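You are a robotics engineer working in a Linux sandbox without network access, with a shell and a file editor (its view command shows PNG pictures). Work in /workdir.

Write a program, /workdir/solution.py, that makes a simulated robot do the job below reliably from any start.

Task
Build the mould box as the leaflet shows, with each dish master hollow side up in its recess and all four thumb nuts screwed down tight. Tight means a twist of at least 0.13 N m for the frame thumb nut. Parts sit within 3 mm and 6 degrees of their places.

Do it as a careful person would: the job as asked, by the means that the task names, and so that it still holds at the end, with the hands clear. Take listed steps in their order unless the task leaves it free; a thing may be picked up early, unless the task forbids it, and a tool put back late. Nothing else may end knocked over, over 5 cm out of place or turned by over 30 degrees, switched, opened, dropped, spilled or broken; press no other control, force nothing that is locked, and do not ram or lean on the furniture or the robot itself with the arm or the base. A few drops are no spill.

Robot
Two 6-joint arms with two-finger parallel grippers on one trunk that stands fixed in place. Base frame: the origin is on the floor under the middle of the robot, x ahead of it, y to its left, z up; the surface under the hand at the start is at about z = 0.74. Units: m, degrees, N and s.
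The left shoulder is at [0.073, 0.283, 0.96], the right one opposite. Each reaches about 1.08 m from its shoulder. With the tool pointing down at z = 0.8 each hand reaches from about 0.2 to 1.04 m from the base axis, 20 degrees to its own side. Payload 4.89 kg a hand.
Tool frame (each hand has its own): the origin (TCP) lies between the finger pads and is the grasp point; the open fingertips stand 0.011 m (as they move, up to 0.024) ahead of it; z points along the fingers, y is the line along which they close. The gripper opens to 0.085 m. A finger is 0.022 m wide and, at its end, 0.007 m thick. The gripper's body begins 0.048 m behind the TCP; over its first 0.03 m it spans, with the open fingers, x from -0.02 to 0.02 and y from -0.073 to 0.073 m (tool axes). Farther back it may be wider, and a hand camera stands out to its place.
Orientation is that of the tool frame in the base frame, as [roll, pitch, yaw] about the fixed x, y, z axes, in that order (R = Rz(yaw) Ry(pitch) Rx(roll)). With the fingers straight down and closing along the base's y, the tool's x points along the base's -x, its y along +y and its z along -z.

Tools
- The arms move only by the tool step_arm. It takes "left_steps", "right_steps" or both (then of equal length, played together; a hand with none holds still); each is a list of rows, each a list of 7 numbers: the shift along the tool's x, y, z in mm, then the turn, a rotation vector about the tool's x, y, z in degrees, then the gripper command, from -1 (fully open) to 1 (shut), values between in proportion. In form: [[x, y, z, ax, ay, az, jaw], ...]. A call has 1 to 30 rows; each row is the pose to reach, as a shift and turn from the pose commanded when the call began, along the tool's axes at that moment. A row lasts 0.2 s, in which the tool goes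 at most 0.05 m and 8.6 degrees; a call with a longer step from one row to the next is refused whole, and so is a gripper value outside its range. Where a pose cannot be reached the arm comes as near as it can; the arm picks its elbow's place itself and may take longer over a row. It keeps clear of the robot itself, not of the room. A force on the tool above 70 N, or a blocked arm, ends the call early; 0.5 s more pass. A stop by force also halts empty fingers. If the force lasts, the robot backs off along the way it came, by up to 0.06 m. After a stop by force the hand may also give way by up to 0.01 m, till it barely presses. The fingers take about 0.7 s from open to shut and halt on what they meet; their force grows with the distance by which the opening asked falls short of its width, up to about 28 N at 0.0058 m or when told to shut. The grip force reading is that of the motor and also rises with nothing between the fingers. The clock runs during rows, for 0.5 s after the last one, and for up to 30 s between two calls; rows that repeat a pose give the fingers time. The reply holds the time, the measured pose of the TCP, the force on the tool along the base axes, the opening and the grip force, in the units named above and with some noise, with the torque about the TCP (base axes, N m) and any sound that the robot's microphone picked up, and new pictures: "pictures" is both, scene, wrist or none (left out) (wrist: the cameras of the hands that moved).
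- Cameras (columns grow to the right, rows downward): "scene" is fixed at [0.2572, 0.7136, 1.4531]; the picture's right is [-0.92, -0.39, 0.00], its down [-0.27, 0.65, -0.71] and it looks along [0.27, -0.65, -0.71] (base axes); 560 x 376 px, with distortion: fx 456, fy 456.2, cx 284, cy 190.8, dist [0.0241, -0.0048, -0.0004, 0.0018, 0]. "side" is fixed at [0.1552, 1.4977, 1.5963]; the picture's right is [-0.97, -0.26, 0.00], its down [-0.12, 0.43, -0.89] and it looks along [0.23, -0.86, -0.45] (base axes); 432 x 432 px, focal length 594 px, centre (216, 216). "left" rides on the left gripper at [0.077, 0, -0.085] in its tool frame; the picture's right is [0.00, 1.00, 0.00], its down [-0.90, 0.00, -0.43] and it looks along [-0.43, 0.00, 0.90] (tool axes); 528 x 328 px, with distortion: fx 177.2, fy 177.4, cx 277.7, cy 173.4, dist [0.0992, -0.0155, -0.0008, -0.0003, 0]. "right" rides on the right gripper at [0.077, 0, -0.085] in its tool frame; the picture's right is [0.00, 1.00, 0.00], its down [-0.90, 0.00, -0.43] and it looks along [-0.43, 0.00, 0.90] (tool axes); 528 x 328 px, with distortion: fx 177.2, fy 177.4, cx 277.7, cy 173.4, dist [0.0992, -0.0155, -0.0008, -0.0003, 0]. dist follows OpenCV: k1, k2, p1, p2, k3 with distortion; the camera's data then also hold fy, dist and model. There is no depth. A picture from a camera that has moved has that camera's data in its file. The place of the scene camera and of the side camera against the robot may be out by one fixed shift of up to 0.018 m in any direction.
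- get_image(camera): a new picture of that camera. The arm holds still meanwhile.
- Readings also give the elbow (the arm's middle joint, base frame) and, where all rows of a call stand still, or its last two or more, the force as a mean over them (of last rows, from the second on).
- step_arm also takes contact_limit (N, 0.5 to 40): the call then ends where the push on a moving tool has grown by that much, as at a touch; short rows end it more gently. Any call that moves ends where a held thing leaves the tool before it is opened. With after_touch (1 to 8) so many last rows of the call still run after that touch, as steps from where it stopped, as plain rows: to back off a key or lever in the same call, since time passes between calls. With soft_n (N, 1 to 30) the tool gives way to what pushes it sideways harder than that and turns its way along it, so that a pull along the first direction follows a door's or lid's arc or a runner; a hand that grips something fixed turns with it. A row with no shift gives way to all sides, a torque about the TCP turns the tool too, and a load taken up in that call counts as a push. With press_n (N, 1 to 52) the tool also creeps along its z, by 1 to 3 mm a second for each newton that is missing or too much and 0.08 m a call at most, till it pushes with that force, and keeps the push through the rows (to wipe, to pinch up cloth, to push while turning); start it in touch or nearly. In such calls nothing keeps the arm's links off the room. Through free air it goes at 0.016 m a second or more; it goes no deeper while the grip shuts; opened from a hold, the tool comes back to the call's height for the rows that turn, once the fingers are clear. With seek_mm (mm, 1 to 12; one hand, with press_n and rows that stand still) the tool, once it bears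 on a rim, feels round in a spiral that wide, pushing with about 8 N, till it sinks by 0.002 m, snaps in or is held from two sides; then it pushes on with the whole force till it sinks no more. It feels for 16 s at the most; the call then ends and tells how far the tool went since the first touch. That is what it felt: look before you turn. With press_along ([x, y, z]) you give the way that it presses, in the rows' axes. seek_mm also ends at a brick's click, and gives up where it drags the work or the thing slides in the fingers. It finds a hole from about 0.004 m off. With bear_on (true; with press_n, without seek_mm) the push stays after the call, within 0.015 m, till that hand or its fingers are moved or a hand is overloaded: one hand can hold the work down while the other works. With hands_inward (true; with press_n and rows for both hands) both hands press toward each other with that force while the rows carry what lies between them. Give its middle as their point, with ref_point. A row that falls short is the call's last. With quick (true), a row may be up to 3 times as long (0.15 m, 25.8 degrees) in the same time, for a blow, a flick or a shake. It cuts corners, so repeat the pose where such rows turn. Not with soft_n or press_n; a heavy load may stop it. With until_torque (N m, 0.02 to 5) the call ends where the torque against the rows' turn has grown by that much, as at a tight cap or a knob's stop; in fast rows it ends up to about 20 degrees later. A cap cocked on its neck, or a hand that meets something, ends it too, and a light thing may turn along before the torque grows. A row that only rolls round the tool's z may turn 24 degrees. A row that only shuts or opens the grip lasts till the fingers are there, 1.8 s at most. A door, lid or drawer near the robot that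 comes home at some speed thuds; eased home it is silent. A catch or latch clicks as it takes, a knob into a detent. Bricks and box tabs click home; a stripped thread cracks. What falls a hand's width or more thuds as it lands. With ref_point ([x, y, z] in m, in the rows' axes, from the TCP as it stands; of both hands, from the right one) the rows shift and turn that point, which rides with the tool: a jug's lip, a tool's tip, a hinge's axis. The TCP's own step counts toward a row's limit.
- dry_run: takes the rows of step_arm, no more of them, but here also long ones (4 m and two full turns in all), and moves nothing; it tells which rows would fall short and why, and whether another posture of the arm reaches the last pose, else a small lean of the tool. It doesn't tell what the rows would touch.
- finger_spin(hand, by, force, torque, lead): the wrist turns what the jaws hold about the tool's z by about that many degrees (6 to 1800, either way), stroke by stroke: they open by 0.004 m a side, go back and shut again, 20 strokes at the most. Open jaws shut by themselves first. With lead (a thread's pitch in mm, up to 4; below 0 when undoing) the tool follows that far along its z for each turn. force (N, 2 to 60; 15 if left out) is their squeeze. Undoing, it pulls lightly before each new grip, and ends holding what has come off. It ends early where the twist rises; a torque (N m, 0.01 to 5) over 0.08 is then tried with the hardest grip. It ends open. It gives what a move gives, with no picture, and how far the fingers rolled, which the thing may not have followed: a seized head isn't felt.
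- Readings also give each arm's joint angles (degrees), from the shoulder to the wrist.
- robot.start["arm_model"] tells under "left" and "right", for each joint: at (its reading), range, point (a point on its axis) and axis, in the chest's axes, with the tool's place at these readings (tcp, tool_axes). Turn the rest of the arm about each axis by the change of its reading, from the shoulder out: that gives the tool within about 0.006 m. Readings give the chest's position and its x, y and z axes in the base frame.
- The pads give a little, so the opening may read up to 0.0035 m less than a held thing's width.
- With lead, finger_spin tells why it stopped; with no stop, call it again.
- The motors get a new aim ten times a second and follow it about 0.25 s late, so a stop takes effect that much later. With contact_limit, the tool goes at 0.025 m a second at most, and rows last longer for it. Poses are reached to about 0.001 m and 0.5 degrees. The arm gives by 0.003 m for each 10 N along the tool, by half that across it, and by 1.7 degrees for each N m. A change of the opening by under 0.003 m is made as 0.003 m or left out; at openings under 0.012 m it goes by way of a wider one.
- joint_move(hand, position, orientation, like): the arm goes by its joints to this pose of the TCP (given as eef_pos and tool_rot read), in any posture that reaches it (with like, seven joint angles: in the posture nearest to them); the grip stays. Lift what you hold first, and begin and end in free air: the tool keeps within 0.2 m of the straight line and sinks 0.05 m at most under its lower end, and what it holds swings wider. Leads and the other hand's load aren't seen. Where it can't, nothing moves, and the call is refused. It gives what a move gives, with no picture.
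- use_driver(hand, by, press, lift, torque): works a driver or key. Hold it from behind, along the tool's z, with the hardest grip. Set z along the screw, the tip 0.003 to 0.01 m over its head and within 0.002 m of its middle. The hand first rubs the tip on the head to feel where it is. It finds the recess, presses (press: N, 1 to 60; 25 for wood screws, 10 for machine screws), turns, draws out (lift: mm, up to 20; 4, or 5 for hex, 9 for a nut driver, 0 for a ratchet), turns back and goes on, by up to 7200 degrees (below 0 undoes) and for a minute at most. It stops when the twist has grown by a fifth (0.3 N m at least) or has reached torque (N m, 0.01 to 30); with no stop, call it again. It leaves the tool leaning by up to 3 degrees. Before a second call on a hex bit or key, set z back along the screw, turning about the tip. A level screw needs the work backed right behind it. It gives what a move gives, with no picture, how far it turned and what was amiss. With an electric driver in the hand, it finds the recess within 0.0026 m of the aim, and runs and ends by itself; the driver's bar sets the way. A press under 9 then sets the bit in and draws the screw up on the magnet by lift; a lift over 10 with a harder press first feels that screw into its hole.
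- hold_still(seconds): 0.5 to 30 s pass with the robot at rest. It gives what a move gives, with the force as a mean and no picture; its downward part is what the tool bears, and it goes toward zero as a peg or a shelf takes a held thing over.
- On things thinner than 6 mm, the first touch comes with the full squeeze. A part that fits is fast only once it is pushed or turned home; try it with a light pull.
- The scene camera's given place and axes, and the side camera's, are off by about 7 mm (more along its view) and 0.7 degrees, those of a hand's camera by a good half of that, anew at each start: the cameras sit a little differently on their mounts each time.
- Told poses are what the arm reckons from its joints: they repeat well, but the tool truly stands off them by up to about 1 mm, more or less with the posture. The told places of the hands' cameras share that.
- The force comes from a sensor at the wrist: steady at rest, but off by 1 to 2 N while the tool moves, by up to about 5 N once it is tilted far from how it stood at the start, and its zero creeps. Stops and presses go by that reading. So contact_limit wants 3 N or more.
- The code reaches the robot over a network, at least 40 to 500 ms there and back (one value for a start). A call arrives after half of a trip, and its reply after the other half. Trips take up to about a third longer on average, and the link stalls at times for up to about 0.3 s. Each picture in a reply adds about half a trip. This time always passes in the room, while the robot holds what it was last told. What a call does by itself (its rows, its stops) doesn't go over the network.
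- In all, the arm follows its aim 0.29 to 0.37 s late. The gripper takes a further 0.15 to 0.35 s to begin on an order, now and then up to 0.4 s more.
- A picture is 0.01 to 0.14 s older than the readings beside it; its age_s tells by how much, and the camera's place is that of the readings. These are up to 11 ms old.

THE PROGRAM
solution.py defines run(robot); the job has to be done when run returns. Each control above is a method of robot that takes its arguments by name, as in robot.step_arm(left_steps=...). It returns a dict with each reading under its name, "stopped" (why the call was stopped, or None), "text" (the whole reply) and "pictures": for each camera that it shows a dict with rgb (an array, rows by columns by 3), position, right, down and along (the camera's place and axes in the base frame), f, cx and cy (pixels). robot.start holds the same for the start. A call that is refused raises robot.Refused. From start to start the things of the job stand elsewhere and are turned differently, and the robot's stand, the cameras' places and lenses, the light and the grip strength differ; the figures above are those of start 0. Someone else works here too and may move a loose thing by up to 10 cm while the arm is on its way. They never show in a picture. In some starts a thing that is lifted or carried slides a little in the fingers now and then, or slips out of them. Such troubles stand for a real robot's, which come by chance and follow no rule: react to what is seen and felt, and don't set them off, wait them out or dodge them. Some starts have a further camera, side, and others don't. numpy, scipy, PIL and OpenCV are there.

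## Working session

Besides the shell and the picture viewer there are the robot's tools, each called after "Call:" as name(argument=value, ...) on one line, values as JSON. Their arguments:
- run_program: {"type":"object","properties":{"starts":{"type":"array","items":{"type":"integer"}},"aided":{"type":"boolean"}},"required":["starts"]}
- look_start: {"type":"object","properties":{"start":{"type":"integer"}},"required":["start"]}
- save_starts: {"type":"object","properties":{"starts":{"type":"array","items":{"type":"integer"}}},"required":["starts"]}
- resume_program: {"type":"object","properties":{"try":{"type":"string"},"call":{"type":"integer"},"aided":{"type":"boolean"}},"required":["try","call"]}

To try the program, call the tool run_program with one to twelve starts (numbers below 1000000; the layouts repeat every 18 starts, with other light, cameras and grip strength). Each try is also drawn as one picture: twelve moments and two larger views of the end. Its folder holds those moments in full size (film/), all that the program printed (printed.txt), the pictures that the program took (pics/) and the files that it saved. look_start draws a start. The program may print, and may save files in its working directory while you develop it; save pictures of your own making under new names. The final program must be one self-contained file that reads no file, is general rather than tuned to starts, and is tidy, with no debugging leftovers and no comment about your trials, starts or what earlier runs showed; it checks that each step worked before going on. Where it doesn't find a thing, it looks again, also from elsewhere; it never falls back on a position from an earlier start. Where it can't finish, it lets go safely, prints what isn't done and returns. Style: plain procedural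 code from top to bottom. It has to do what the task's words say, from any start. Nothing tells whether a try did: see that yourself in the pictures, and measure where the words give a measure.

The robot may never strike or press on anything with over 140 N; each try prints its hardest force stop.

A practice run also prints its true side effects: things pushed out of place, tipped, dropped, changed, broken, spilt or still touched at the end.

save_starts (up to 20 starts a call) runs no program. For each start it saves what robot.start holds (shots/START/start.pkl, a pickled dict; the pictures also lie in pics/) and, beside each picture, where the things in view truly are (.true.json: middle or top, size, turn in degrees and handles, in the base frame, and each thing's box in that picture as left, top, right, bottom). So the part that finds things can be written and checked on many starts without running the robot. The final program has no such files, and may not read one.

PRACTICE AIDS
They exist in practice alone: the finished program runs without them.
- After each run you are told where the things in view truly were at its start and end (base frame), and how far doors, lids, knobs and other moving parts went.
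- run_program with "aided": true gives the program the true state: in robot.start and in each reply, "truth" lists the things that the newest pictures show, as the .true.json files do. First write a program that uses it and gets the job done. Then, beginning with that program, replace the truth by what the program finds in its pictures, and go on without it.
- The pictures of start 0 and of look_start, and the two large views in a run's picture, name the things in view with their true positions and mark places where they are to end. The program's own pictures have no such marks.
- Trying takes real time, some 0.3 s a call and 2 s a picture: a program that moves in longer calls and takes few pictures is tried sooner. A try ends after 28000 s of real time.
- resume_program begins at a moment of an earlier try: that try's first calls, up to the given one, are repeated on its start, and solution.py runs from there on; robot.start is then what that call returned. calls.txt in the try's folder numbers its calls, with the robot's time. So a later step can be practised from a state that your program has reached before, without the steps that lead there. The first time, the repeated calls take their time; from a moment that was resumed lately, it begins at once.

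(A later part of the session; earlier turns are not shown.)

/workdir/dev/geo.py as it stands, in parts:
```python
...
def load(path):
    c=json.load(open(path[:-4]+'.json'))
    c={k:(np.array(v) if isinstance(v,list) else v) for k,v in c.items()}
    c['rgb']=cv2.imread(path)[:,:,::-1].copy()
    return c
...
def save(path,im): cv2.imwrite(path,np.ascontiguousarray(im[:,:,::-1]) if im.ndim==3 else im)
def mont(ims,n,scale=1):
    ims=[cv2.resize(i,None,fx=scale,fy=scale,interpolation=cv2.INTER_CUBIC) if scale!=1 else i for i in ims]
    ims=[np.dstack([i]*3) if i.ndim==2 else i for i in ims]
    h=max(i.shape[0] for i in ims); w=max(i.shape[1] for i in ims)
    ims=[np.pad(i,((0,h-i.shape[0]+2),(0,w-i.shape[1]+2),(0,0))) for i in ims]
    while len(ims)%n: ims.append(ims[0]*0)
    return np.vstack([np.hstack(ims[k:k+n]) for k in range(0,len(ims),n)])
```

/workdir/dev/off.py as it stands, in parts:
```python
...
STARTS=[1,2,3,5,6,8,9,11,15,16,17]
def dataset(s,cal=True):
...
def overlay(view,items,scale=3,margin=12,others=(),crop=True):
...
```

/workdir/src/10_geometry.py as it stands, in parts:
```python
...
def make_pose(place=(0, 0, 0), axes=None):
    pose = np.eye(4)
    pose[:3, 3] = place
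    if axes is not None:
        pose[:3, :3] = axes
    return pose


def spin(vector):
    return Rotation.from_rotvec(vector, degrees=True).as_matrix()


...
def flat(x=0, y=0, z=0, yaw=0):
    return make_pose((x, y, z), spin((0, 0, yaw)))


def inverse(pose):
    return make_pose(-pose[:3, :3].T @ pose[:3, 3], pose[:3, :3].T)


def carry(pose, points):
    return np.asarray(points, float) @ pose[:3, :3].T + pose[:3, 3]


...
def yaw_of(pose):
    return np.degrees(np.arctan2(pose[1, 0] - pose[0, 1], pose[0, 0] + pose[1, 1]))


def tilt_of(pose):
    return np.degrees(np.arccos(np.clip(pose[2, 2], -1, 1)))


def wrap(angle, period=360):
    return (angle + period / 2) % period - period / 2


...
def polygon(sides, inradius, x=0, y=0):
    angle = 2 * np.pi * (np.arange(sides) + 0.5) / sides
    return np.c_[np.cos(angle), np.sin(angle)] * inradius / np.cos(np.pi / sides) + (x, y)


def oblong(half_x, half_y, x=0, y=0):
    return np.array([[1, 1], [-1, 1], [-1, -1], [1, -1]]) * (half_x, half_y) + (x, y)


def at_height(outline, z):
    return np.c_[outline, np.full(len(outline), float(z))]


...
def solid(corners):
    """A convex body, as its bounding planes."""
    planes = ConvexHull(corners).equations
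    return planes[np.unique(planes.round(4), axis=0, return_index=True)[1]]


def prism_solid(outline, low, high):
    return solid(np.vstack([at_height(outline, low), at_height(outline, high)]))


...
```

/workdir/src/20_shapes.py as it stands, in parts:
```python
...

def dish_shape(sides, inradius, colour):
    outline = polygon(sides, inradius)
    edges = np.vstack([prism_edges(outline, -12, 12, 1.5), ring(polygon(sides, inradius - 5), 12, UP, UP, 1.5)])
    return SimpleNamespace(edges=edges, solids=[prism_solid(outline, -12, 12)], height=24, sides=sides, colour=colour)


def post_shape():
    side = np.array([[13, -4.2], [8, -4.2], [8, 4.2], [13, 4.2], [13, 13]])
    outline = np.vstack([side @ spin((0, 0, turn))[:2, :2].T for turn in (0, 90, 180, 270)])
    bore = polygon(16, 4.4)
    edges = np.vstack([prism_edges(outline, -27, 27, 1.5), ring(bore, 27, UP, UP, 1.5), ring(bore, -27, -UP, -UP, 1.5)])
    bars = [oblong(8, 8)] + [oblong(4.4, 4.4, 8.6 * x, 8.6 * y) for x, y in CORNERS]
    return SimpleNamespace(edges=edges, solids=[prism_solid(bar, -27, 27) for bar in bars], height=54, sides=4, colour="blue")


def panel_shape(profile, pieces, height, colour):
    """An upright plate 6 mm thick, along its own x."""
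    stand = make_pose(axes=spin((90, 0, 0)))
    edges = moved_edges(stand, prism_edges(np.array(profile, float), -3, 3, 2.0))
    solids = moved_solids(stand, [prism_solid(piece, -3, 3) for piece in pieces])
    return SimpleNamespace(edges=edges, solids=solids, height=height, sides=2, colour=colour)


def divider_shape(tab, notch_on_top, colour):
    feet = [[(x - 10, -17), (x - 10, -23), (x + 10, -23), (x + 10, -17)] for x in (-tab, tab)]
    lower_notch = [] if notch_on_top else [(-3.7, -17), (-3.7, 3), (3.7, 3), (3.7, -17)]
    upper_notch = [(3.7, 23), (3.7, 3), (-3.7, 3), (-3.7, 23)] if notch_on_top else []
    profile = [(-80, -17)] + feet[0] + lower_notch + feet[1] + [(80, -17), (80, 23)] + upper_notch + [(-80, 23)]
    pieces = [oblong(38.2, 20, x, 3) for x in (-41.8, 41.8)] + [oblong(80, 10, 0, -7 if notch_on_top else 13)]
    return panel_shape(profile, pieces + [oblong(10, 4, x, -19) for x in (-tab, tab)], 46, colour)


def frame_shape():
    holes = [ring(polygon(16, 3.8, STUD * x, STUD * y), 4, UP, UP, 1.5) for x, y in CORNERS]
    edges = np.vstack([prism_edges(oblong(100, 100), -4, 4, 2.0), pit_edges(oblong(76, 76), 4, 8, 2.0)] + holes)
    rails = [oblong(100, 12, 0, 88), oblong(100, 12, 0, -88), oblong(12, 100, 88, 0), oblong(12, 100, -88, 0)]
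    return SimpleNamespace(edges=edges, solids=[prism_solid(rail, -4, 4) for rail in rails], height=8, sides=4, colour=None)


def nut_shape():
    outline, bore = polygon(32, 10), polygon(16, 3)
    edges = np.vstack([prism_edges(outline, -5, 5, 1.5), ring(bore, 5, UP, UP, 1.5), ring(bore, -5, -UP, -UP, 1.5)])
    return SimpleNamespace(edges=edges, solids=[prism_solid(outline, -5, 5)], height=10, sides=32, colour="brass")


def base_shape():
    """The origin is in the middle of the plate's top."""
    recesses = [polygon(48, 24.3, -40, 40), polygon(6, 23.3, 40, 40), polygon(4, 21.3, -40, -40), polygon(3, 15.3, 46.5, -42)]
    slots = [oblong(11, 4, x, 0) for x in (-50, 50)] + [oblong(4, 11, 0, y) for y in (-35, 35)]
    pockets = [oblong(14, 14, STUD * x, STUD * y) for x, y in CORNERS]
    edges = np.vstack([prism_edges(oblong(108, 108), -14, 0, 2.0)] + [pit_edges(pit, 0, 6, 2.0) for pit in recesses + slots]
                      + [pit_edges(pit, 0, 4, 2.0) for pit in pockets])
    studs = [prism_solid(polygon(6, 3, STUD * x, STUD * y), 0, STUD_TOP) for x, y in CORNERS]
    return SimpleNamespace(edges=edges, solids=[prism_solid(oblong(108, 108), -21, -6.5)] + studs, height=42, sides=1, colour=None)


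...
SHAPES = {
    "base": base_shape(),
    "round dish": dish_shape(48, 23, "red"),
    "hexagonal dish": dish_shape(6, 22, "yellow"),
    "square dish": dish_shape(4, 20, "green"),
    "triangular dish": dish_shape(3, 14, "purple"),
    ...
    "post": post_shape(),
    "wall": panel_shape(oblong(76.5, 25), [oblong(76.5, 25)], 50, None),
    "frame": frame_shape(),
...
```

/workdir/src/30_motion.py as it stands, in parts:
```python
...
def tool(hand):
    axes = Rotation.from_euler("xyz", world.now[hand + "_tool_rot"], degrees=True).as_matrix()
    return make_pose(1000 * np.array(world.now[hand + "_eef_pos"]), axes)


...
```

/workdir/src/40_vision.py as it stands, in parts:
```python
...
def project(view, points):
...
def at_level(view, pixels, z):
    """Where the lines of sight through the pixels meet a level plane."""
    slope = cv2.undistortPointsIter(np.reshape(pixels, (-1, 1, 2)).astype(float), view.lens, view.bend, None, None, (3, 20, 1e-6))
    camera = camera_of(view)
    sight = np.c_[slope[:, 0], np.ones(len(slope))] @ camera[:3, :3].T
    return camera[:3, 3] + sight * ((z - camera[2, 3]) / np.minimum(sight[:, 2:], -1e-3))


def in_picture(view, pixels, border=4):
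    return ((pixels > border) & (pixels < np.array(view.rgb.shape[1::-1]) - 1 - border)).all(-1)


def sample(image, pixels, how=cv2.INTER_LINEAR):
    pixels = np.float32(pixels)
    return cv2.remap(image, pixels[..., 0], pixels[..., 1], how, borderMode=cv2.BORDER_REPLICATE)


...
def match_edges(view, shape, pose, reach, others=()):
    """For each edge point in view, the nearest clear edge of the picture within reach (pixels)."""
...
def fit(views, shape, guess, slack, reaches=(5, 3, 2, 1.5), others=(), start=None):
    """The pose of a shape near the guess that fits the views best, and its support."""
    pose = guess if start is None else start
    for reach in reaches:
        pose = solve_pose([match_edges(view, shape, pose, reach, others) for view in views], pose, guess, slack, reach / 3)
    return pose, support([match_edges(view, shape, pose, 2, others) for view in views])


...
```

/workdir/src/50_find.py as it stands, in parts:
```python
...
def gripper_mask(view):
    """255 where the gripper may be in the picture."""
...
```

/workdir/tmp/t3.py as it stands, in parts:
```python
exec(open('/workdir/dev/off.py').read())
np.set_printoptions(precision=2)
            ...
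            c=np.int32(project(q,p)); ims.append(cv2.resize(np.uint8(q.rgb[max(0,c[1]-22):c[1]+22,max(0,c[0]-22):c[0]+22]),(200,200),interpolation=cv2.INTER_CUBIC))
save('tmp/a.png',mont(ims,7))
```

```bash
cd /workdir && cat dev/off.py dev/geo.py dev/collect.py dev/build.sh; nproc; free -g
```

```text
import glob,sys,pickle,time,os
sys.path.insert(0,'/workdir/dev')
from geo import save,mont
exec(''.join(open(f).read() for f in sorted(glob.glob('/workdir/src/*.py'))))
np.set_printoptions(precision=1,suppress=True,linewidth=220)
STARTS=[1,2,3,5,6,8,9,11,15,16,17]
def dataset(s,cal=True):
    V,M=pickle.load(open(f'/workdir/runs/{"006" if s==17 else "007"}_start{s}/log.pkl','rb'))
    for v in V: v.rgb=np.float32(v.rgb)
    world.mount=dict(M); world.doubt={h:8.0 for h in HANDS}
    if cal: world.mount,world.base=pickle.load(open(f'/workdir/tmp/cal_{s}.pkl','rb')); world.doubt={h:2.0 for h in HANDS}
    T={}
    for v in V:
        for t in v.truth: T[t['name'],tuple(np.round(t['centre'],3))]=t
    return V,list(T.values())
def overlay(view,items,scale=3,margin=12,others=(),crop=True):
    im=cv2.resize(np.uint8(view.rgb),None,fx=scale,fy=scale,interpolation=cv2.INTER_CUBIC); al=[]
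    for shape,pose in items:
        idx,px,ac,alone=visible_edges(view,shape,pose,others); q=(px+.5)*scale-.5; al.append(q)
        for (u,v),a in zip(q,alone): cv2.circle(im,(int(u*16),int(v*16)),11,(255,255,255) if a else (255,0,255),-1,cv2.LINE_AA,4)
    q=np.vstack(al) if al else []
    if crop and len(q):
        a=np.maximum(q.min(0)-margin*scale,0).astype(int); b=(q.max(0)+margin*scale).astype(int); im=im[a[1]:b[1],a[0]:b[0]]
    return im
import numpy as np, cv2, json, pickle, glob
from scipy.spatial.transform import Rotation as Rot
def load(path):
    c=json.load(open(path[:-4]+'.json'))
    c={k:(np.array(v) if isinstance(v,list) else v) for k,v in c.items()}
    c['rgb']=cv2.imread(path)[:,:,::-1].copy()
    return c
def KD(c):
    K=np.array([[c['f'],0,c['cx']],[0,c.get('fy',c['f']),c['cy']],[0,0,1.]])
    return K,np.array(c.get('dist',np.zeros(5)),float)
def axes(c): return np.array([c['right'],c['down'],c['along']])
def proj(c,P):
    P=np.asarray(P,float); q=(P-c['position'])@axes(c).T
    K,D=KD(c); x=q[...,0]/q[...,2]; y=q[...,1]/q[...,2]; r=x*x+y*y
    k=1+D[0]*r+D[1]*r*r
    u=x*k+2*D[2]*x*y+D[3]*(r+2*x*x); v=y*k+D[2]*(r+2*y*y)+2*D[3]*x*y
    return np.stack([K[0,0]*u+K[0,2],K[1,1]*v+K[1,2]],-1)
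def ray(c,uv):
    K,D=KD(c); uv=np.asarray(uv,float).reshape(-1,1,2)
    n=cv2.undistortPointsIter(uv,K,D,None,None,(3,40,1e-9)).reshape(-1,2)
    d=np.c_[n,np.ones(len(n))]@axes(c)
    return d/np.linalg.norm(d,axis=1)[:,None]
def on_plane(c,uv,z):
    d=ray(c,uv); return c['position']+d*((z-c['position'][2])/d[:,2])[:,None]
def tri(obs):
    A=np.zeros((3,3)); b=np.zeros(3)
    for c,uv in obs:
        d=ray(c,uv)[0]; M=np.eye(3)-np.outer(d,d); A+=M; b+=M@c['position']
    return np.linalg.solve(A,b)
def ortho(c,o,ex,ey,w,h,res):
    gx,gy=np.meshgrid((np.arange(int(w/res))+.5)*res-w/2,(np.arange(int(h/res))+.5)*res-h/2)
    P=np.asarray(o)+gx[...,None]*np.asarray(ex)+gy[...,None]*np.asarray(ey)
    uv=proj(c,P).astype(np.float32)
    return cv2.remap(c['rgb'],uv[...,0],uv[...,1],cv2.INTER_CUBIC)
def save(path,im): cv2.imwrite(path,np.ascontiguousarray(im[:,:,::-1]) if im.ndim==3 else im)
def mont(ims,n,scale=1):
    ims=[cv2.resize(i,None,fx=scale,fy=scale,interpolation=cv2.INTER_CUBIC) if scale!=1 else i for i in ims]
    ims=[np.dstack([i]*3) if i.ndim==2 else i for i in ims]
    h=max(i.shape[0] for i in ims); w=max(i.shape[1] for i in ims)
    ims=[np.pad(i,((0,h-i.shape[0]+2),(0,w-i.shape[1]+2),(0,0))) for i in ims]
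    while len(ims)%n: ims.append(ims[0]*0)
    return np.vstack([np.hstack(ims[k:k+n]) for k in range(0,len(ims),n)])

import pickle
def run(robot):
    world.robot, world.now = robot, dict(robot.start)
    world.aim={h:tool(h) for h in HANDS}; world.opening={h:OPEN for h in HANDS}
    world.mount={h:told_mount(h,robot.start['pictures'][h]) for h in HANDS}
    log=[]; T={}
    def shot(h,goal,tag,direct=False):
        ok=(move if direct else travel)(h,goal,rest=1)
        if not ok: print(tag,h,goal[:3,3],world.now['stopped'],tool(h)[:3,3], [l for l in world.now['text'].split('\n') if ':' not in l[:30]])
        v=look(h); v.rgb=np.uint8(v.rgb); v.tag=tag; v.truth=world.now['truth']; log.append(v)
        for t in v.truth: T[t['name'],tuple(np.round(t['centre'],2))]=t
    side={'left':1,'right':-1}
    park=lambda h: travel(h,pointing_down((400,430*side[h],1060)))
    park('right')
    for h in HANDS:
        for x in (600,360): shot(h,pointing_down((x,220*side[h],990),0,-5),'survey')
        B=1000*np.array([t for t in T.values() if 'base' in t['name']][0]['centre']); B[2]=770
        for heading,lean,d,off in ((0,-15,270,30),(-75,-15,250,25),(75,-15,250,25),(0,10,240,-10),(0,-25,190,20)):
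            g=pointing_down((0,0,0),heading,lean); cam=g@world.mount[h]
            g=shifted(g,B+spin((0,0,heading))@[off,0,0]-cam[:3,3]-d*cam[:3,2]); shot(h,g,'base',True)
        for t in list(T.values()):
            c=1000*np.array(t['centre'])
            if ('dish' in t['name'] or 'post' in t['name']) and (c[1]>20)==(h=='left') and np.hypot(c[0]-60,c[1]-420*side[h])>280:
                shot(h,pointing_down((c[0],c[1],870)),t['name'],True); shot(h,pointing_down((c[0],c[1],860),50),t['name'],True)
            if 'frame' in t['name'] and h=='left':
                shot(h,pointing_down((c[0]+60,c[1],890),0,-15),'frame',True); shot(h,pointing_down((c[0]-60,c[1]+80,870),0,0),'frame',True)
            if 'teal' in t['name'] and h=='right':
                shot(h,pointing_down((c[0],c[1],880),-90,0),'rack',True); shot(h,pointing_down((c[0]+150,c[1],880),0,0),'rack',True)
        park(h)
    pickle.dump((log,world.mount),open('log.pkl','wb'))
#!/bin/bash
# usage: build.sh [extra files]  -> solution.py
cd /workdir; cat src/*.py "$@" > solution.py; python3 -m py_compile solution.py
2
               total        used        free      shared  buff/cache   available
Mem:               3           0           3           0           0           3
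Swap:              0           0           0
```

```bash
cd /workdir && ls; ls start0/pics shots/0 shots/0/pics; ls runs | head -40; python3 -c "
import json
d=json.load(open('shots/0/pics/000_scene.true.json')) if True else 0
print(json.dumps(d)[:3500])"
```

```text
__pycache__
dev
pics
runs
shots
solution.py
src
start0
tmp
shots/0:
pics
start.pkl

shots/0/pics:
000_left.json
000_left.png
000_left.true.json
000_right.json
000_right.png
000_right.true.json
000_scene.json
000_scene.png
000_scene.true.json
000_side.json
000_side.png
000_side.true.json

start0/pics:
000_left.json
000_left.png
000_right.json
000_right.png
000_scene.json
000_scene.png
000_side.json
000_side.png
002_start17
003_start12
004_start4
005_start4
006_start17
007_start1
007_start11
007_start15
007_start16
007_start2
007_start3
007_start5
007_start6
007_start8
007_start9
{"time_s": 0.0, "things": [{"name": "mould box base", "centre": [0.674, 0.005, 0.792], "size": [0.216, 0.216, 0.087], "yaw": -91.0, "tilt": 0, "foot_top_z": [0.749, 0.835], "box": [174, 91, 300, 190]}, {"name": "round dish master", "centre": [0.468, 0.208, 0.761], "size": [0.046, 0.046, 0.024], "yaw": 150.0, "tilt": 0, "foot_top_z": [0.749, 0.773], "box": [277, 222, 301, 248]}, {"name": "hexagonal dish master", "centre": [0.512, -0.094, 0.761], "size": [0.044, 0.051, 0.024], "yaw": -160.0, "tilt": 0, "foot_top_z": [0.749, 0.773], "box": [310, 127, 329, 148]}, {"name": "square dish master", "centre": [0.547, 0.379, 0.761], "size": [0.04, 0.04, 0.024], "yaw": -175.0, "tilt": 0, "foot_top_z": [0.749, 0.773], "box": [192, 277, 224, 309]}, {"name": "triangular dish master", "centre": [0.434, 0.3, 0.756], "size": [0.042, 0.048, 0.024], "yaw": -171.0, "tilt": 11, "foot_top_z": [0.74, 0.772], "box": [274, 270, 302, 298]}, {"name": "orange divider",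 "centre": [0.488, -0.278, 0.773], "size": [0.16, 0.006, 0.046], "yaw": -91.0, "tilt": 0, "foot_top_z": [0.75, 0.796], "box": [341, 71, 363, 115]}, {"name": "teal divider", "centre": [0.54, -0.279, 0.773], "size": [0.16, 0.006, 0.046], "yaw": -91.0, "tilt": 0, "foot_top_z": [0.75, 0.796], "box": [321, 67, 345, 110]}, {"name": "grooved corner post", "centre": [0.497, -0.158, 0.776], "size": [0.026, 0.026, 0.054], "yaw": 152.0, "tilt": 0, "foot_top_z": [0.749, 0.803], "box": [326, 105, 343, 132]}, {"name": "grooved corner post", "centre": [0.664, -0.134, 0.776], "size": [0.026, 0.026, 0.054], "yaw": 40.0, "tilt": 0, "foot_top_z": [0.749, 0.803], "box": [261, 96, 274, 120]}, {"name": "grooved corner post", "centre": [0.431, -0.239, 0.767], "size": [0.026, 0.026, 0.054], "yaw": -67.0, "tilt": 0, "foot_top_z": [0.74, 0.794], "box": [362, 98, 377, 121]}, {"name": "grooved corner post", "centre": [0.452, -0.293, 0.776], "size": [0.026, 0.026, 0.054], "yaw": 89.0, "tilt": 0, "foot_top_z": [0.749, 0.803], "box": [360, 81, 375, 104]}, {"name": "wall panel", "centre": [0.592, -0.279, 0.775], "size": [0.153, 0.006, 0.05], "yaw": -91.0, "tilt": 0, "foot_top_z": [0.75, 0.8], "box": [303, 63, 326, 105]}, {"name": "wall panel", "centre": [0.644, -0.28, 0.775], "size": [0.153, 0.006, 0.05], "yaw": -91.0, "tilt": 0, "foot_top_z": [0.75, 0.8], "box": [284, 59, 308, 101]}, {"name": "wall panel", "centre": [0.696, -0.281, 0.775], "size": [0.153, 0.006, 0.05], "yaw": -91.0, "tilt": 0, "foot_top_z": [0.75, 0.8], "box": [266, 55, 291, 96]}, {"name": "wall panel", "centre": [0.748, -0.281, 0.775], "size": [0.153, 0.006, 0.05], "yaw": -91.0, "tilt": 0, "foot_top_z": [0.75, 0.8], "box": [248, 51, 274, 92]}, {"name": "top frame", "centre": [0.686, 0.275, 0.765], "size": [0.2, 0.2, 0.008], "yaw": -91.0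, "tilt": 0, "foot_top_z": [0.761, 0.769], "box": [97, 177, 241, 284]}]}
```

View /workdir/start0/pics/000_scene.png

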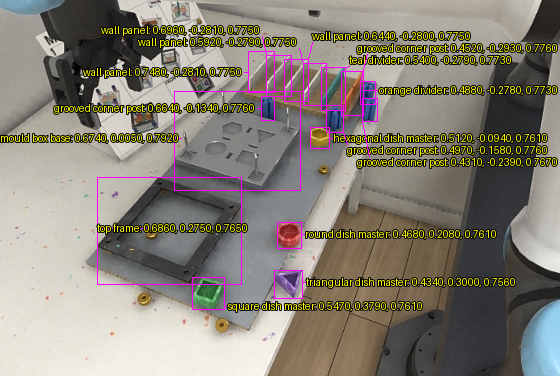

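```bash
cd /workdir && cat > tmp/a.py <<'E'
exec(open('dev/off.py').read())
V,T=dataset(8)
save('tmp/a.png',mont([np.uint8(v.rgb) for v in V if v.tag in('survey','rack')],2))
import json
ims=[]
for s in range(18):
    TT={}
    for f in glob.glob(f'shots/{s}/pics/*.true.json'):
        for t in json.load(open(f))['things']: TT[t['name'],tuple(t['centre'])]=t
    im=np.full((330,460,3),255,np.uint8)
    P=lambda p:(np.c_[230-p[:,1]/3,330-(p[:,0]-120)/3]*16).astype(np.int32)
    for t in TT.values():
        c=np.array(t['centre'])*1000; z=np.array(t['size'])*1000
        o=carry(flat(*c,t['yaw']),at_height(oblong(z[0]/2,z[1]/2),0))
        col=(0,0,255) if 'post' in t['name'] else (255,0,0) if 'dish' in t['name'] else (0,0,0)
        cv2.polylines(im,[P(o)],True,col,2 if t['tilt']>5 else 1,cv2.LINE_AA,4)
    cv2.putText(im,str(s),(5,20),0,.7,(0,0,0),2)
    ims.append(im)
save('tmp/b.png',mont(ims,4,0.85))
E
python3 tmp/a.py
```

```text
(no output)
```

View /workdir/tmp/a.png

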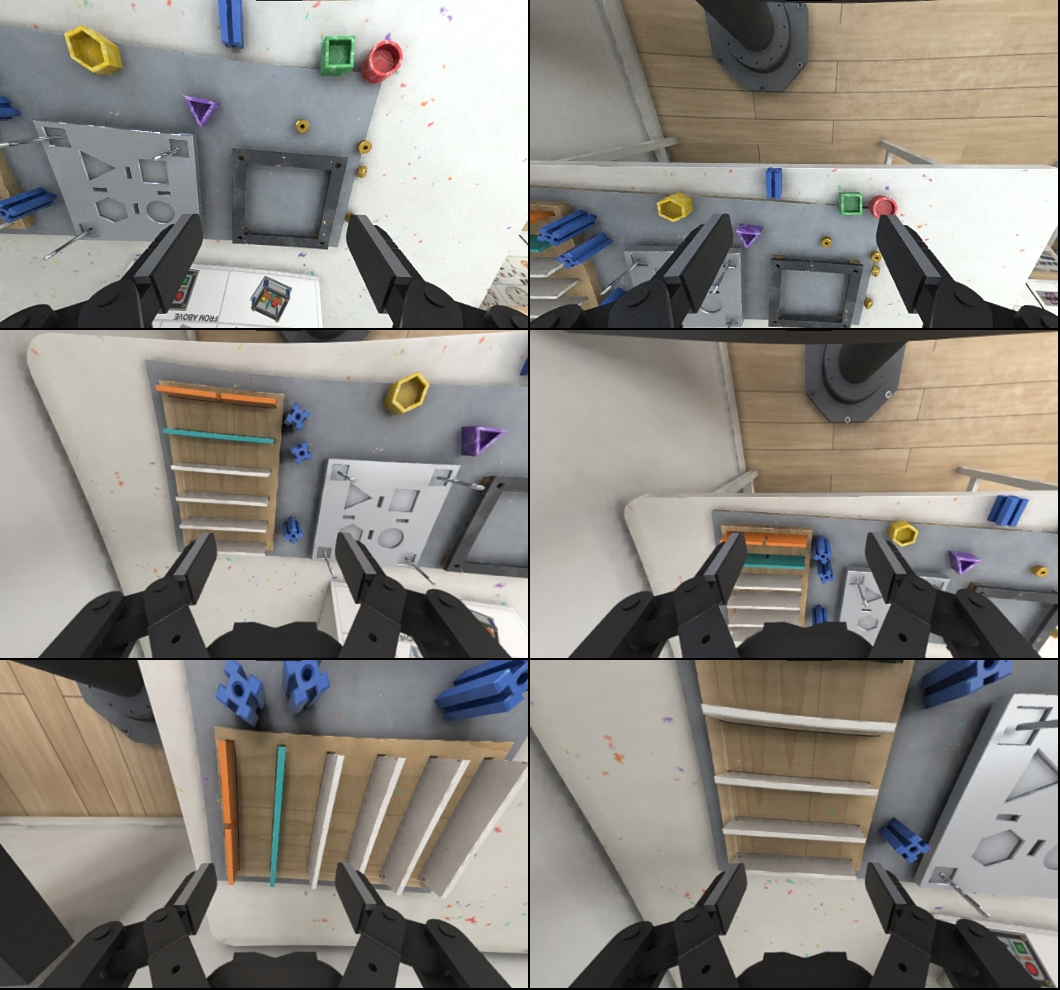

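View /workdir/tmp/b.png

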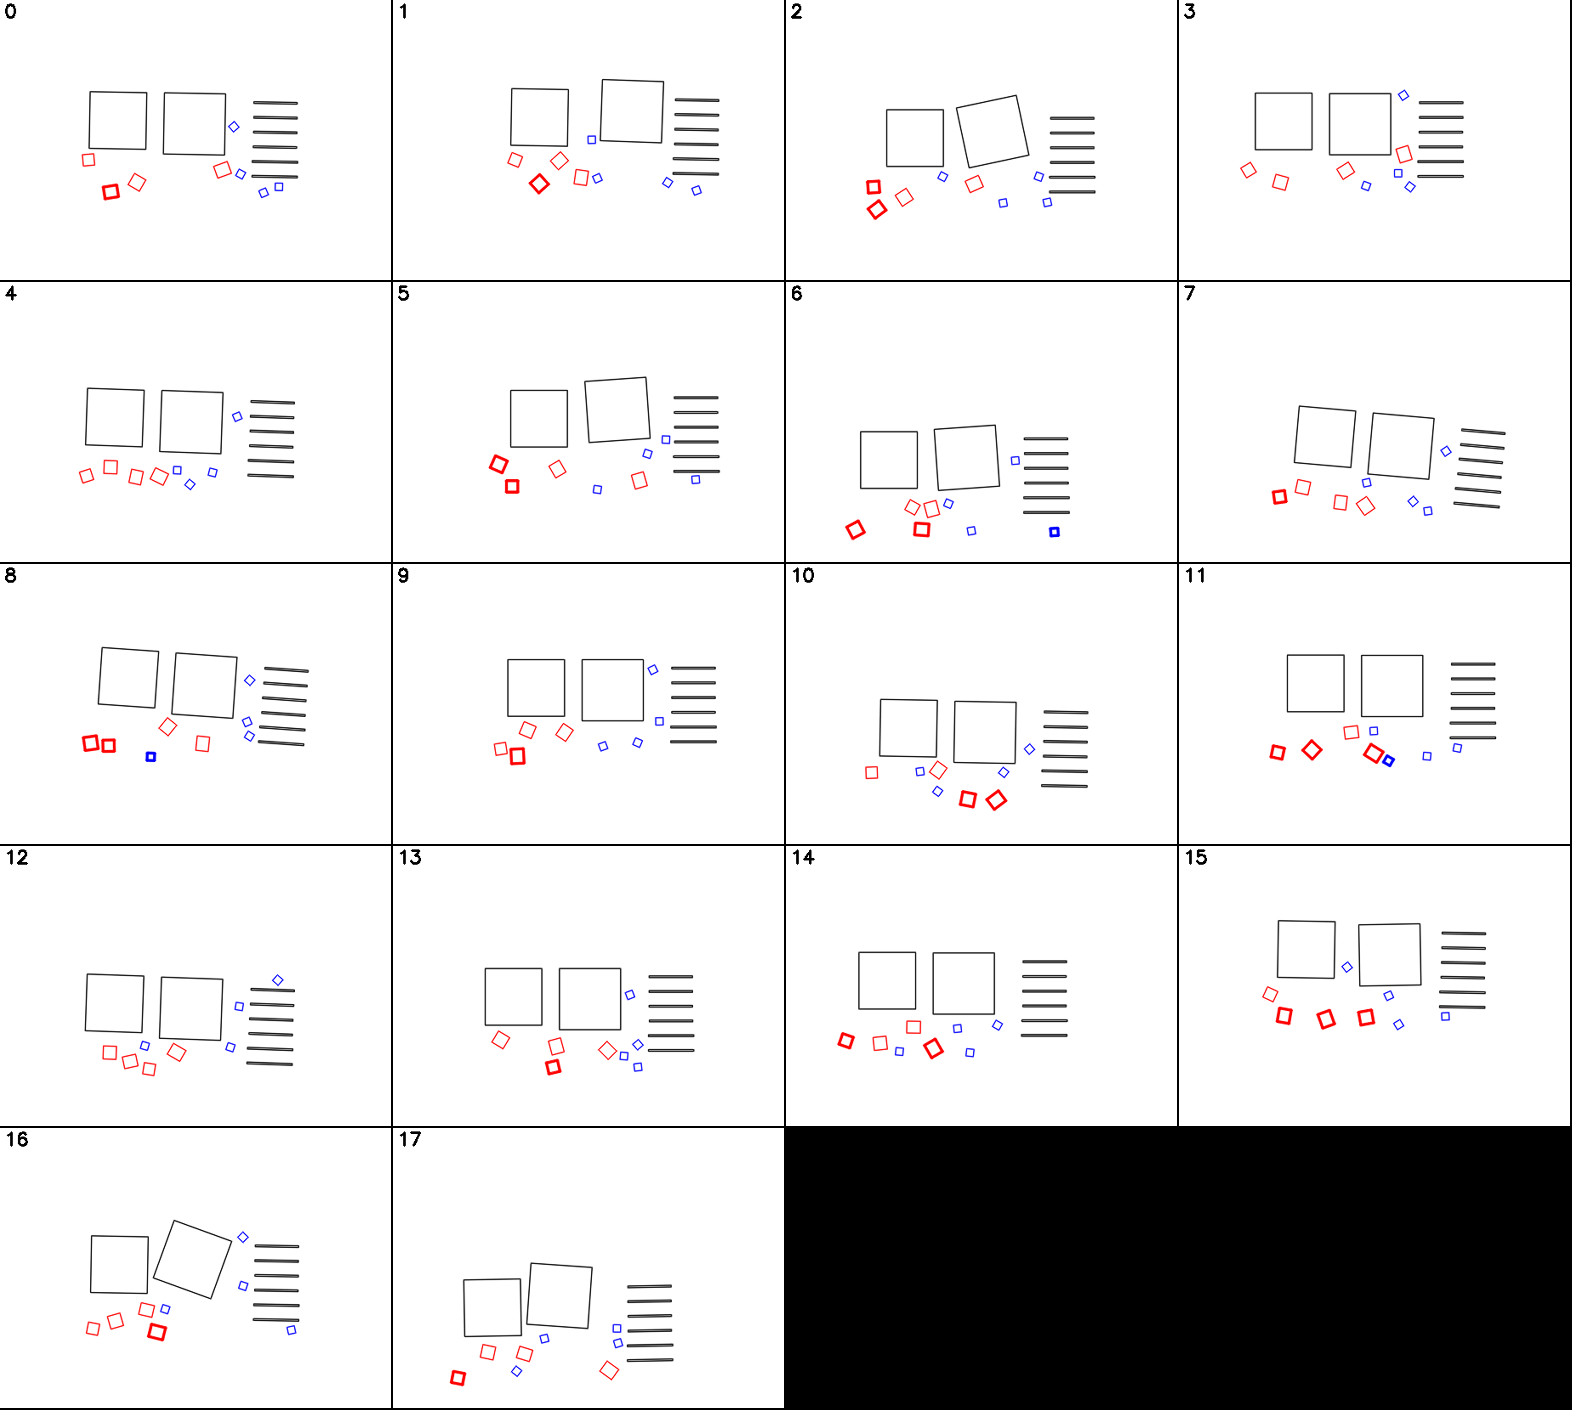

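```bash
cd /workdir && cat > src/55_colour.py <<'E'


# ---------------------------------------------------------------- finding the coloured parts

COLOURS = {"red": (-14, 11, 0.30), "orange": (15, 31, 0.45), "brass": (31, 66, 0.33), "yellow": (35, 66, 0.36),
           "green": (95, 150, 0.22), "teal": (158, 198, 0.24), "blue": (206, 240, 0.33), "purple": (250, 295, 0.19)}
COMPASS = polygon(16, 1)


def balanced(rgb):
    """Hue, saturation and brightness, with the camera's colour cast taken out."""
    smooth = cv2.GaussianBlur(rgb, (0, 0), 0.7)
    gain = np.ones(3, np.float32)
    for limit in (0.25, 0.12):
        hsv = cv2.cvtColor(smooth * gain, cv2.COLOR_RGB2HSV)
        grey = smooth[(hsv[..., 1] < limit) & (hsv[..., 2] > 70) & (hsv[..., 2] < 245)].sum(0) + 1
        gain = np.float32(grey.mean() / grey)
    return cv2.cvtColor(smooth * gain, cv2.COLOR_RGB2HSV)


def colour_mask(view, colour):
    low, high, pure = COLOURS[colour]
    hue, saturation, brightness = np.moveaxis(view.hsv, 2, 0)
    mask = np.uint8(((hue - low) % 360 < high - low) & (saturation > pure) & (saturation * brightness > 11))
    return ndimage.binary_fill_holes(cv2.morphologyEx(mask, cv2.MORPH_CLOSE, np.ones((3, 3))))


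def outline_field(view, colour):
    """For each pixel its distance outside the colour's patches, and whether the view is free there."""
    mask = np.uint8(colour_mask(view, colour))
    outside, inside = (cv2.distanceTransform(side, cv2.DIST_L2, 5) for side in (1 - mask, mask))
    distance = cv2.GaussianBlur(np.where(mask, 0.5 - inside, outside - 0.5).clip(-99, 99), (0, 0), 0.8)
    return distance, np.float32(gripper_mask(view) == 0)


def fit_outlines(views, shape, places, axes):
    """Moves many trial poses at once till the shape's outline lies on that of its colour. Gives their places, axes and costs."""
    fields = [outline_field(view, shape.colour) for view in views]
    for scale in (12, 12, 8, 8, 6, 4, 4, 3, 2, 2, 1.5, 1.5, 1.5):
        corners = places[:, None] + shape.corners @ axes.transpose(0, 2, 1)
        normal, pull, cost = np.diag([0.1] * 3 + [0.01] * 3), 0, 0
        for view, (distance, free) in zip(views, fields):
            rim = np.take_along_axis(corners, (project(view, corners) @ COMPASS.T).argmax(1)[..., None], 1)
            rim = np.hstack([rim, (rim + np.roll(rim, 1, 1)) / 2])
            pixels = project(view, rim)
            miss, seen = sample(distance, pixels), sample(free, pixels) * in_picture(view, pixels)
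            gain = np.stack([sample(distance, project(view, rim + 0.5 * axis)) - miss for axis in np.eye(3)], -1) / 0.5
            rows = np.concatenate([gain, np.radians(np.cross(rim - places[:, None], gain))], -1)
            loose = np.where(miss > 0, 2.5, 1) * scale
            weighted = (rows * (seen / (1 + (miss / loose) ** 2))[..., None]).transpose(0, 2, 1)
            normal, pull = normal + weighted @ rows, pull - weighted @ miss[..., None]
            cost = cost + (seen * loose ** 2 * np.log1p((miss / loose) ** 2) + (1 - seen)).mean(1) / len(views)
        change = np.linalg.solve(normal, pull)[..., 0].clip(-12, 12)
        places, axes = places + change[:, :3], spin(change[:, 3:]) @ axes
    return places, axes, cost


def trial_axes(shape):
    """Ways that a part may lie: upright, leaning or on its side."""
    yaws = np.arange(0, 360 / shape.sides, 20.0)
    leans = [(0, 0)] + [(20, way) for way in range(0, 360, 90)] + [(lean, way) for lean in (55, 90) for way in range(0, 360, 30)]
    return np.array([spin((0, 0, way)) @ spin((0, lean, 0)) @ spin((0, 0, yaw - way * (lean < 45))) for lean, way in leans for yaw in yaws])


def gap_between(shape, pose, other):
    """How far apart two poses of a shape are, where its symmetry counts for nothing."""
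    return cKDTree(carry(pose, shape.corners)).query(carry(other, shape.corners))[0].max()


def find_coloured(views, shape, seed, others=()):
    """The pose of a coloured part near the seed, its edges' support and its outline's cost."""
    axes = trial_axes(shape)
    places = seed + np.resize(np.r_[[[0, 0, 0]], at_height(polygon(6, 7), 0)], (len(axes), 3))
    places, axes, costs = fit_outlines(views, shape, places, axes)
    distinct, found = [], []
    for number in np.argsort(costs):
        pose = make_pose(places[number], axes[number])
        if len(distinct) < 6 and costs[number] < 2.5 * costs.min() + 0.5 and all(gap_between(shape, pose, other) > 3 for other in distinct):
            distinct.append(pose)
            for turn in (0, 180):
                fitted, backing = fit(views, shape, pose @ make_pose(axes=spin((turn, 0, 0))), (3, 3, 3, 10, 10, 10), (3, 2, 1.5), others)
                found.append((fitted, backing, costs[number]))
    return found
E
python3 - <<'E'
import re
p='/workdir/src/20_shapes.py'; s=open(p).read()
s=s.replace('''    return SimpleNamespace(edges=edges, solids=[prism_solid(outline, -12, 12)], height=24, sides=sides, colour=colour)''','''    return make_shape(edges, [prism_solid(outline, -12, 12)], prism_corners(outline[::1 + sides // 24], -12, 12), sides, colour)''')
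s=s.replace('''def dish_shape''','''def make_shape(edges, solids, corners, sides, colour=None):
    return SimpleNamespace(edges=edges, solids=solids, corners=corners, sides=sides, colour=colour)


def dish_shape''')
s=s.replace('''    return SimpleNamespace(edges=edges, solids=[prism_solid(bar, -27, 27) for bar in bars], height=54, sides=4, colour="blue")''','''    return make_shape(edges, [prism_solid(bar, -27, 27) for bar in bars], prism_corners(oblong(13, 13), -27, 27), 4, "blue")''')
s=s.replace('''    return SimpleNamespace(edges=edges, solids=solids, height=height, sides=2, colour=colour)''','''    return make_shape(edges, solids, carry(stand, prism_corners(np.array(profile, float), -3, 3)), 2, colour)''')
s=s.replace("def panel_shape(profile, pieces, height, colour):","def panel_shape(profile, pieces, colour=None):").replace(", 46, colour)",", colour)").replace("[oblong(76.5, 25)], 50, None)","[oblong(76.5, 25)])")
s=s.replace('''    return SimpleNamespace(edges=edges, solids=[prism_solid(rail, -4, 4) for rail in rails], height=8, sides=4, colour=None)''','''    return make_shape(edges, [prism_solid(rail, -4, 4) for rail in rails], prism_corners(oblong(100, 100), -4, 4), 4)''')
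s=s.replace('''    return SimpleNamespace(edges=edges, solids=[prism_solid(outline, -5, 5)], height=10, sides=32, colour="brass")''','''    return make_shape(edges, [prism_solid(outline, -5, 5)], prism_corners(outline[::2], -5, 5), 32, "brass")''')
s=s.replace('''    return SimpleNamespace(edges=edges, solids=[prism_solid(oblong(108, 108), -21, -6.5)] + studs, height=42, sides=1, colour=None)''','''    return make_shape(edges, [prism_solid(oblong(108, 108), -21, -6.5)] + studs, prism_corners(oblong(108, 108), -21, 0), 1)''')
open(p,'w').write(s)
p='/workdir/src/10_geometry.py'; s=open(p).read()
s=s.replace('''def prism_solid(outline, low, high):
    return solid(np.vstack([at_height(outline, low), at_height(outline, high)]))''','''def prism_corners(outline, low, high):
    return np.vstack([at_height(outline, low), at_height(outline, high)])


def prism_solid(outline, low, high):
    return solid(prism_corners(outline, low, high))''')
open(p,'w').write(s)
p='/workdir/dev/off.py'; s=open(p).read()
s=s.replace("for v in V: v.rgb=np.float32(v.rgb)","for v in V: v.rgb=np.float32(v.rgb); v.hsv=balanced(v.rgb)")
open(p,'w').write(s)
E
cat > tmp/a.py <<'E'
exec(open('dev/off.py').read())
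NAME={'round dish master':'round dish','hexagonal dish master':'hexagonal dish','square dish master':'square dish','triangular dish master':'triangular dish','grooved corner post':'post'}
rng=np.random.default_rng(0)
for s in [int(a) for a in sys.argv[1:]]:
    V,T=dataset(s)
    P=[v for v in V if v.tag in NAME]
    for a,b in zip(P[::2],P[1::2]):
        c=a.tool[:3,3]; t=min([t for t in T if t['name']==a.tag],key=lambda t:np.linalg.norm(1000*np.array(t['centre'][:2])-c[:2]))
        sh=SHAPES[NAME[a.tag]]; C=1000*np.array(t['centre'])
        t0=time.time(); F=find_coloured([a,b],sh,np.r_[C[:2]+rng.normal(0,5,2),762 if 'dish' in a.tag else 770]); dt=time.time()-t0
        F.sort(key=lambda f:-f[1]+0.1*f[2])
        p,bk,co=F[0]
        rest=[f for f in F if gap_between(sh,f[0],p)>3]
        print(s,a.tag[:4],p[:3,3]-C,'tilt %.0f/%d'%(tilt_of(p),t['tilt']),'yaw %.1f'%wrap(yaw_of(p)-t['yaw'],360/sh.sides),'sup %.2f cost %.2f'%(bk,co),'next',['%.2f/%.2f'%f[1:] for f in rest[:1]],'%.1fs'%dt)
E
python3 tmp/a.py 8 11 6 17
```

```text
8 roun [-0.2 -0.3 -0.9] tilt 163/18 yaw 0.2 sup 0.87 cost 0.18 next ['0.86/0.18'] 0.3s
8 squa [ 0.6 -0.2 -3.1] tilt 162/16 yaw -5.0 sup 0.85 cost 0.10 next ['0.68/0.62'] 0.3s
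8 tria [ 4.5  6.  -2.4] tilt 1/0 yaw -0.2 sup 0.85 cost 0.68 next ['0.75/0.42'] 0.3s
8 groo [-1.6  1.7 -1.3] tilt 86/90 yaw 4.2 sup 0.77 cost 0.37 next ['0.76/0.74'] 0.4s
8 hexa [ 0.4  0.3 -0.4] tilt 2/0 yaw -0.7 sup 0.89 cost 0.13 next ['0.65/0.32'] 0.3s
8 groo [ 0.4 -0.5 -0.3] tilt 180/0 yaw 20.1 sup 0.80 cost 0.97 next ['0.37/1.29'] 0.5s
8 groo [-0.  -0.4  1. ] tilt 180/0 yaw -24.6 sup 0.78 cost 0.81 next ['0.41/0.69'] 0.4s
8 groo [-0.2 -0.8  1.2] tilt 180/0 yaw 1.9 sup 0.79 cost 0.35 next [] 0.2s
11 roun [ 0.1 -0.5 -2.3] tilt 23/23 yaw -3.4 sup 0.90 cost 0.22 next ['0.90/0.37'] 0.2s
11 squa [ 0.3 -0.3 -2.2] tilt 17/16 yaw -0.3 sup 0.87 cost 1.57 next ['0.70/0.59'] 0.3s
11 tria [ 7.5  2.  -4.2] tilt 2/0 yaw 1.5 sup 0.78 cost 0.24 next ['0.78/0.24'] 0.3s
11 hexa [-0.  -0.2 -0. ] tilt 16/13 yaw -1.0 sup 0.87 cost 0.59 next ['0.79/0.59'] 0.3s
11 groo [ 1.   0.8 -1.5] tilt 93/90 yaw 2.4 sup 0.78 cost 0.53 next ['0.73/0.56'] 0.5s
11 groo [0.2 0.1 0.3] tilt 180/0 yaw 29.7 sup 0.80 cost 0.61 next ['0.48/1.80'] 0.2s
11 groo [ 0.4 -0.2 -0.8] tilt 180/0 yaw -26.3 sup 0.83 cost 0.79 next ['0.45/1.60'] 0.5s
11 groo [ 0.8 -0.  -1.9] tilt 180/0 yaw -23.7 sup 0.73 cost 0.35 next ['0.39/1.27'] 0.2s
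6 hexa [-0.8 -0.3 -0.8] tilt 1/0 yaw 0.9 sup 0.87 cost 0.33 next ['0.64/0.44'] 0.3s
6 squa [ 0.2  0.1 -1.9] tilt 3/0 yaw 0.6 sup 0.88 cost 0.25 next ['0.71/0.28'] 0.3s
6 groo [ 0.4  0.2 -1.6] tilt 179/0 yaw 18.5 sup 0.72 cost 0.39 next ['0.40/1.18'] 0.3s
6 groo [-0.2  0.1 -1. ] tilt 179/0 yaw 2.9 sup 0.83 cost 1.53 next ['0.46/2.97'] 0.5s
6 groo [0.1 0.7 0.5] tilt 180/0 yaw -20.6 sup 0.80 cost 1.68 next ['0.43/2.31'] 0.4s
17 tria [-6.9  2.3 -1.2] tilt 1/0 yaw 0.5 sup 0.88 cost 0.17 next ['0.76/0.31'] 0.3s
17 groo [-0.6  0.5 -0.1] tilt 1/0 yaw 0.4 sup 0.83 cost 0.49 next [] 0.2s
17 hexa [-0.7  0.2 -0.9] tilt 1/0 yaw 0.0 sup 0.92 cost 0.19 next ['0.74/0.34'] 0.3s
17 groo [-0.7 -0.3  0.1] tilt 1/0 yaw 0.0 sup 0.78 cost 1.13 next ['0.46/1.20'] 0.5s
17 groo [-0.8 -0.4 -0.5] tilt 180/0 yaw 31.1 sup 0.76 cost 1.65 next ['0.42/0.59'] 0.5s
```

```bash
cd /workdir && cat > tmp/a.py <<'E'
exec(open('dev/off.py').read())
NAME={'round dish master':'round dish','hexagonal dish master':'hexagonal dish','square dish master':'square dish','triangular dish master':'triangular dish','grooved corner post':'post'}
rng=np.random.default_rng(0); ims=[]
for s in [int(a) for a in sys.argv[1:]]:
    V,T=dataset(s)
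    P=[v for v in V if v.tag in NAME]
    for a,b in zip(P[::2],P[1::2]):
        c=a.tool[:3,3]; t=min([t for t in T if t['name']==a.tag],key=lambda t:np.linalg.norm(1000*np.array(t['centre'][:2])-c[:2]))
        sh=SHAPES[NAME[a.tag]]; C=1000*np.array(t['centre'])
        F=find_coloured([a,b],sh,np.r_[C[:2]+rng.normal(0,5,2),762 if 'dish' in a.tag else 770])
        F=[f for f in F if f[0][2,2]>-0.3]
        F.sort(key=lambda f:-f[1]+0.1*f[2])
        p,bk,co=F[0]
        print(t['name'],t['foot_top_z'],carry(p,sh.corners)[:,2].min().round(1),carry(p,sh.corners)[:,2].max().round(1))
        ims+=[overlay(v,[(sh,p)],4,6) for v in (a,b)]
save('tmp/a.png',mont(ims[:12],4))
E
python3 tmp/a.py 8
```

```text
round dish master [0.739, 0.778] 739.0 776.1
square dish master [0.74, 0.775] 737.1 772.1
triangular dish master [0.749, 0.773] 746.1 771.0
grooved corner post [0.74, 0.766] 735.9 767.5
hexagonal dish master [0.749, 0.773] 747.8 773.4
grooved corner post [0.749, 0.803] 748.6 802.8
grooved corner post [0.749, 0.803] 749.9 804.1
grooved corner post [0.749, 0.803] 750.1 804.3
```

View /workdir/tmp/a.png

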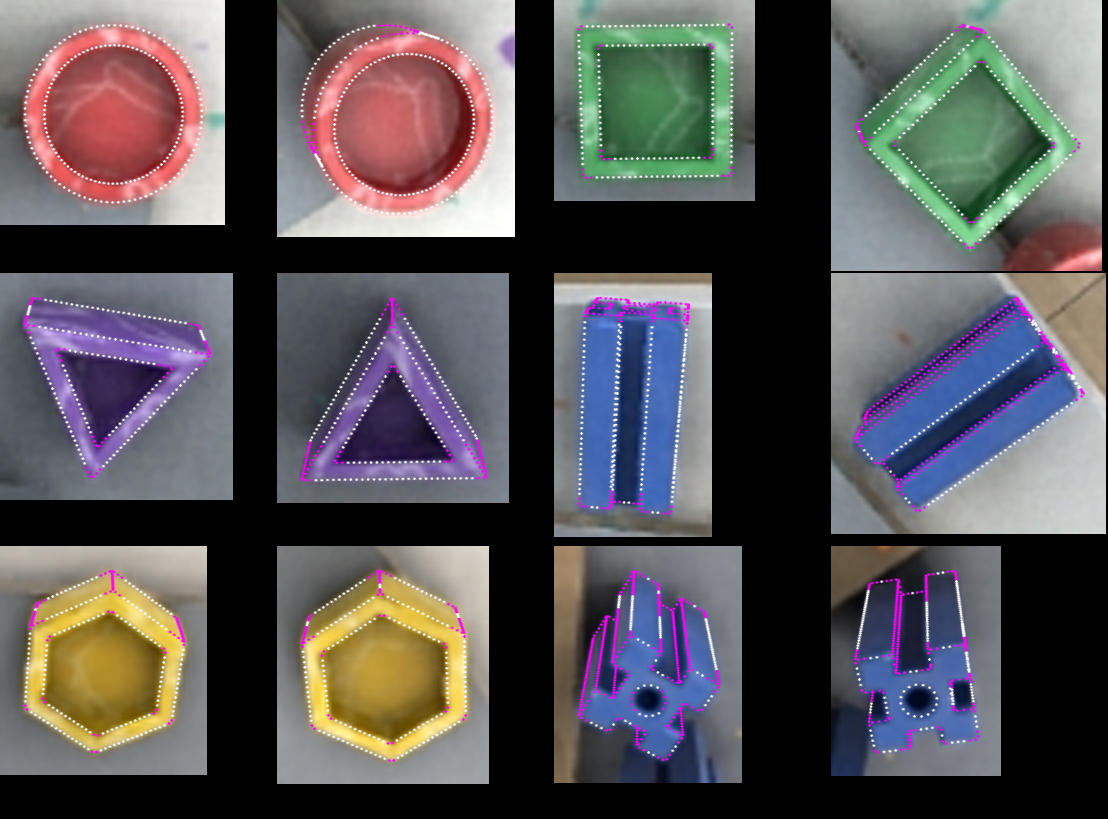

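```bash
cd /workdir && cat > tmp/a.py <<'E'
exec(open('dev/off.py').read())
NAME={'round dish master':'round dish','hexagonal dish master':'hexagonal dish','square dish master':'square dish','triangular dish master':'triangular dish','grooved corner post':'post'}
from collections import defaultdict
R=defaultdict(list)
for s in STARTS:
    V,T=dataset(s)
    P=[v for v in V if v.tag in NAME]
    for a,b in zip(P[::2],P[1::2]):
        c=a.tool[:3,3]; t=min([t for t in T if t['name']==a.tag],key=lambda t:np.linalg.norm(1000*np.array(t['centre'][:2])-c[:2]))
        if t['tilt']>1: continue
        sh=SHAPES[NAME[a.tag]]; C=1000*np.array(t['centre'])
        F=find_coloured([a,b],sh,C)
        F=[f for f in F if f[0][2,2]>-0.3]; F.sort(key=lambda f:-f[1]+0.1*f[2]); p=F[0][0]
        R[a.tag,'dz'].append(p[2,3]-C[2]); R[a.tag,'tilt'].append(tilt_of(p))
        g=flat(*p[:2,3],C[2],yaw_of(p)); p,_=fit([a,b],sh,g,(3,3,.01,.01,.01,5),(2,1.5))
        # per-view own xy fit -> ring offsets and parallax
        for v in (a,b):
            q,_=fit([v],sh,p,(3,3,.01,.01,.01,5),(2,1.5))
            m=match_edges(v,sh,q,1.5); E=sh.edges[m.index]; top=E[:,2]>sh.edges[:,2].max()-.01
            w=carry(inverse(q),at_level(v,m.pixels,q[2,3]+sh.edges[:,2].max()))-E[:,:3]
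            n=np.c_[E[:,4],-E[:,3]]; d=(w[:,:2]*n).sum(1); rad=np.round((E[:,:2]*n).sum(1)*2)/2
            for r in np.unique(rad[top]):
                k=top&(rad==r)&(m.weight>.3)
                if k.sum()>3: R[a.tag,r].append(np.median(d[k]))
for k in sorted(R,key=str): print(k,'%.2f +- %.2f'%(np.mean(R[k]),np.std(R[k])),len(R[k]))
E
python3 tmp/a.py
```

```text
('grooved corner post', 'dz') -0.65 +- 0.90 40
('grooved corner post', 'tilt') 0.75 +- 0.94 40
('grooved corner post', np.float64(-4.0)) 0.15 +- 0.30 15
('grooved corner post', np.float64(13.0)) -0.25 +- 0.23 80
('grooved corner post', np.float64(4.5)) -0.62 +- 0.38 80
('grooved corner post', np.float64(8.0)) 0.10 +- 0.12 73
('hexagonal dish master', 'dz') -1.24 +- 0.76 7
('hexagonal dish master', 'tilt') 2.13 +- 2.15 7
('hexagonal dish master', np.float64(17.0)) 0.01 +- 0.11 14
('hexagonal dish master', np.float64(22.0)) -0.16 +- 0.18 14
('round dish master', 'dz') -0.65 +- 0.55 4
('round dish master', 'tilt') 1.44 +- 0.23 4
('round dish master', np.float64(18.0)) 0.04 +- 0.08 8
('round dish master', np.float64(23.0)) -0.14 +- 0.07 8
('square dish master', 'dz') -2.81 +- 2.41 6
('square dish master', 'tilt') 3.42 +- 2.49 6
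('square dish master', np.float64(15.0)) 0.05 +- 0.07 12
('square dish master', np.float64(20.0)) -0.13 +- 0.12 12
('triangular dish master', 'dz') -2.37 +- 0.88 8
('triangular dish master', 'tilt') 2.87 +- 2.32 8
('triangular dish master', np.float64(14.0)) -0.21 +- 0.16 16
('triangular dish master', np.float64(9.0)) -0.07 +- 0.14 16
```

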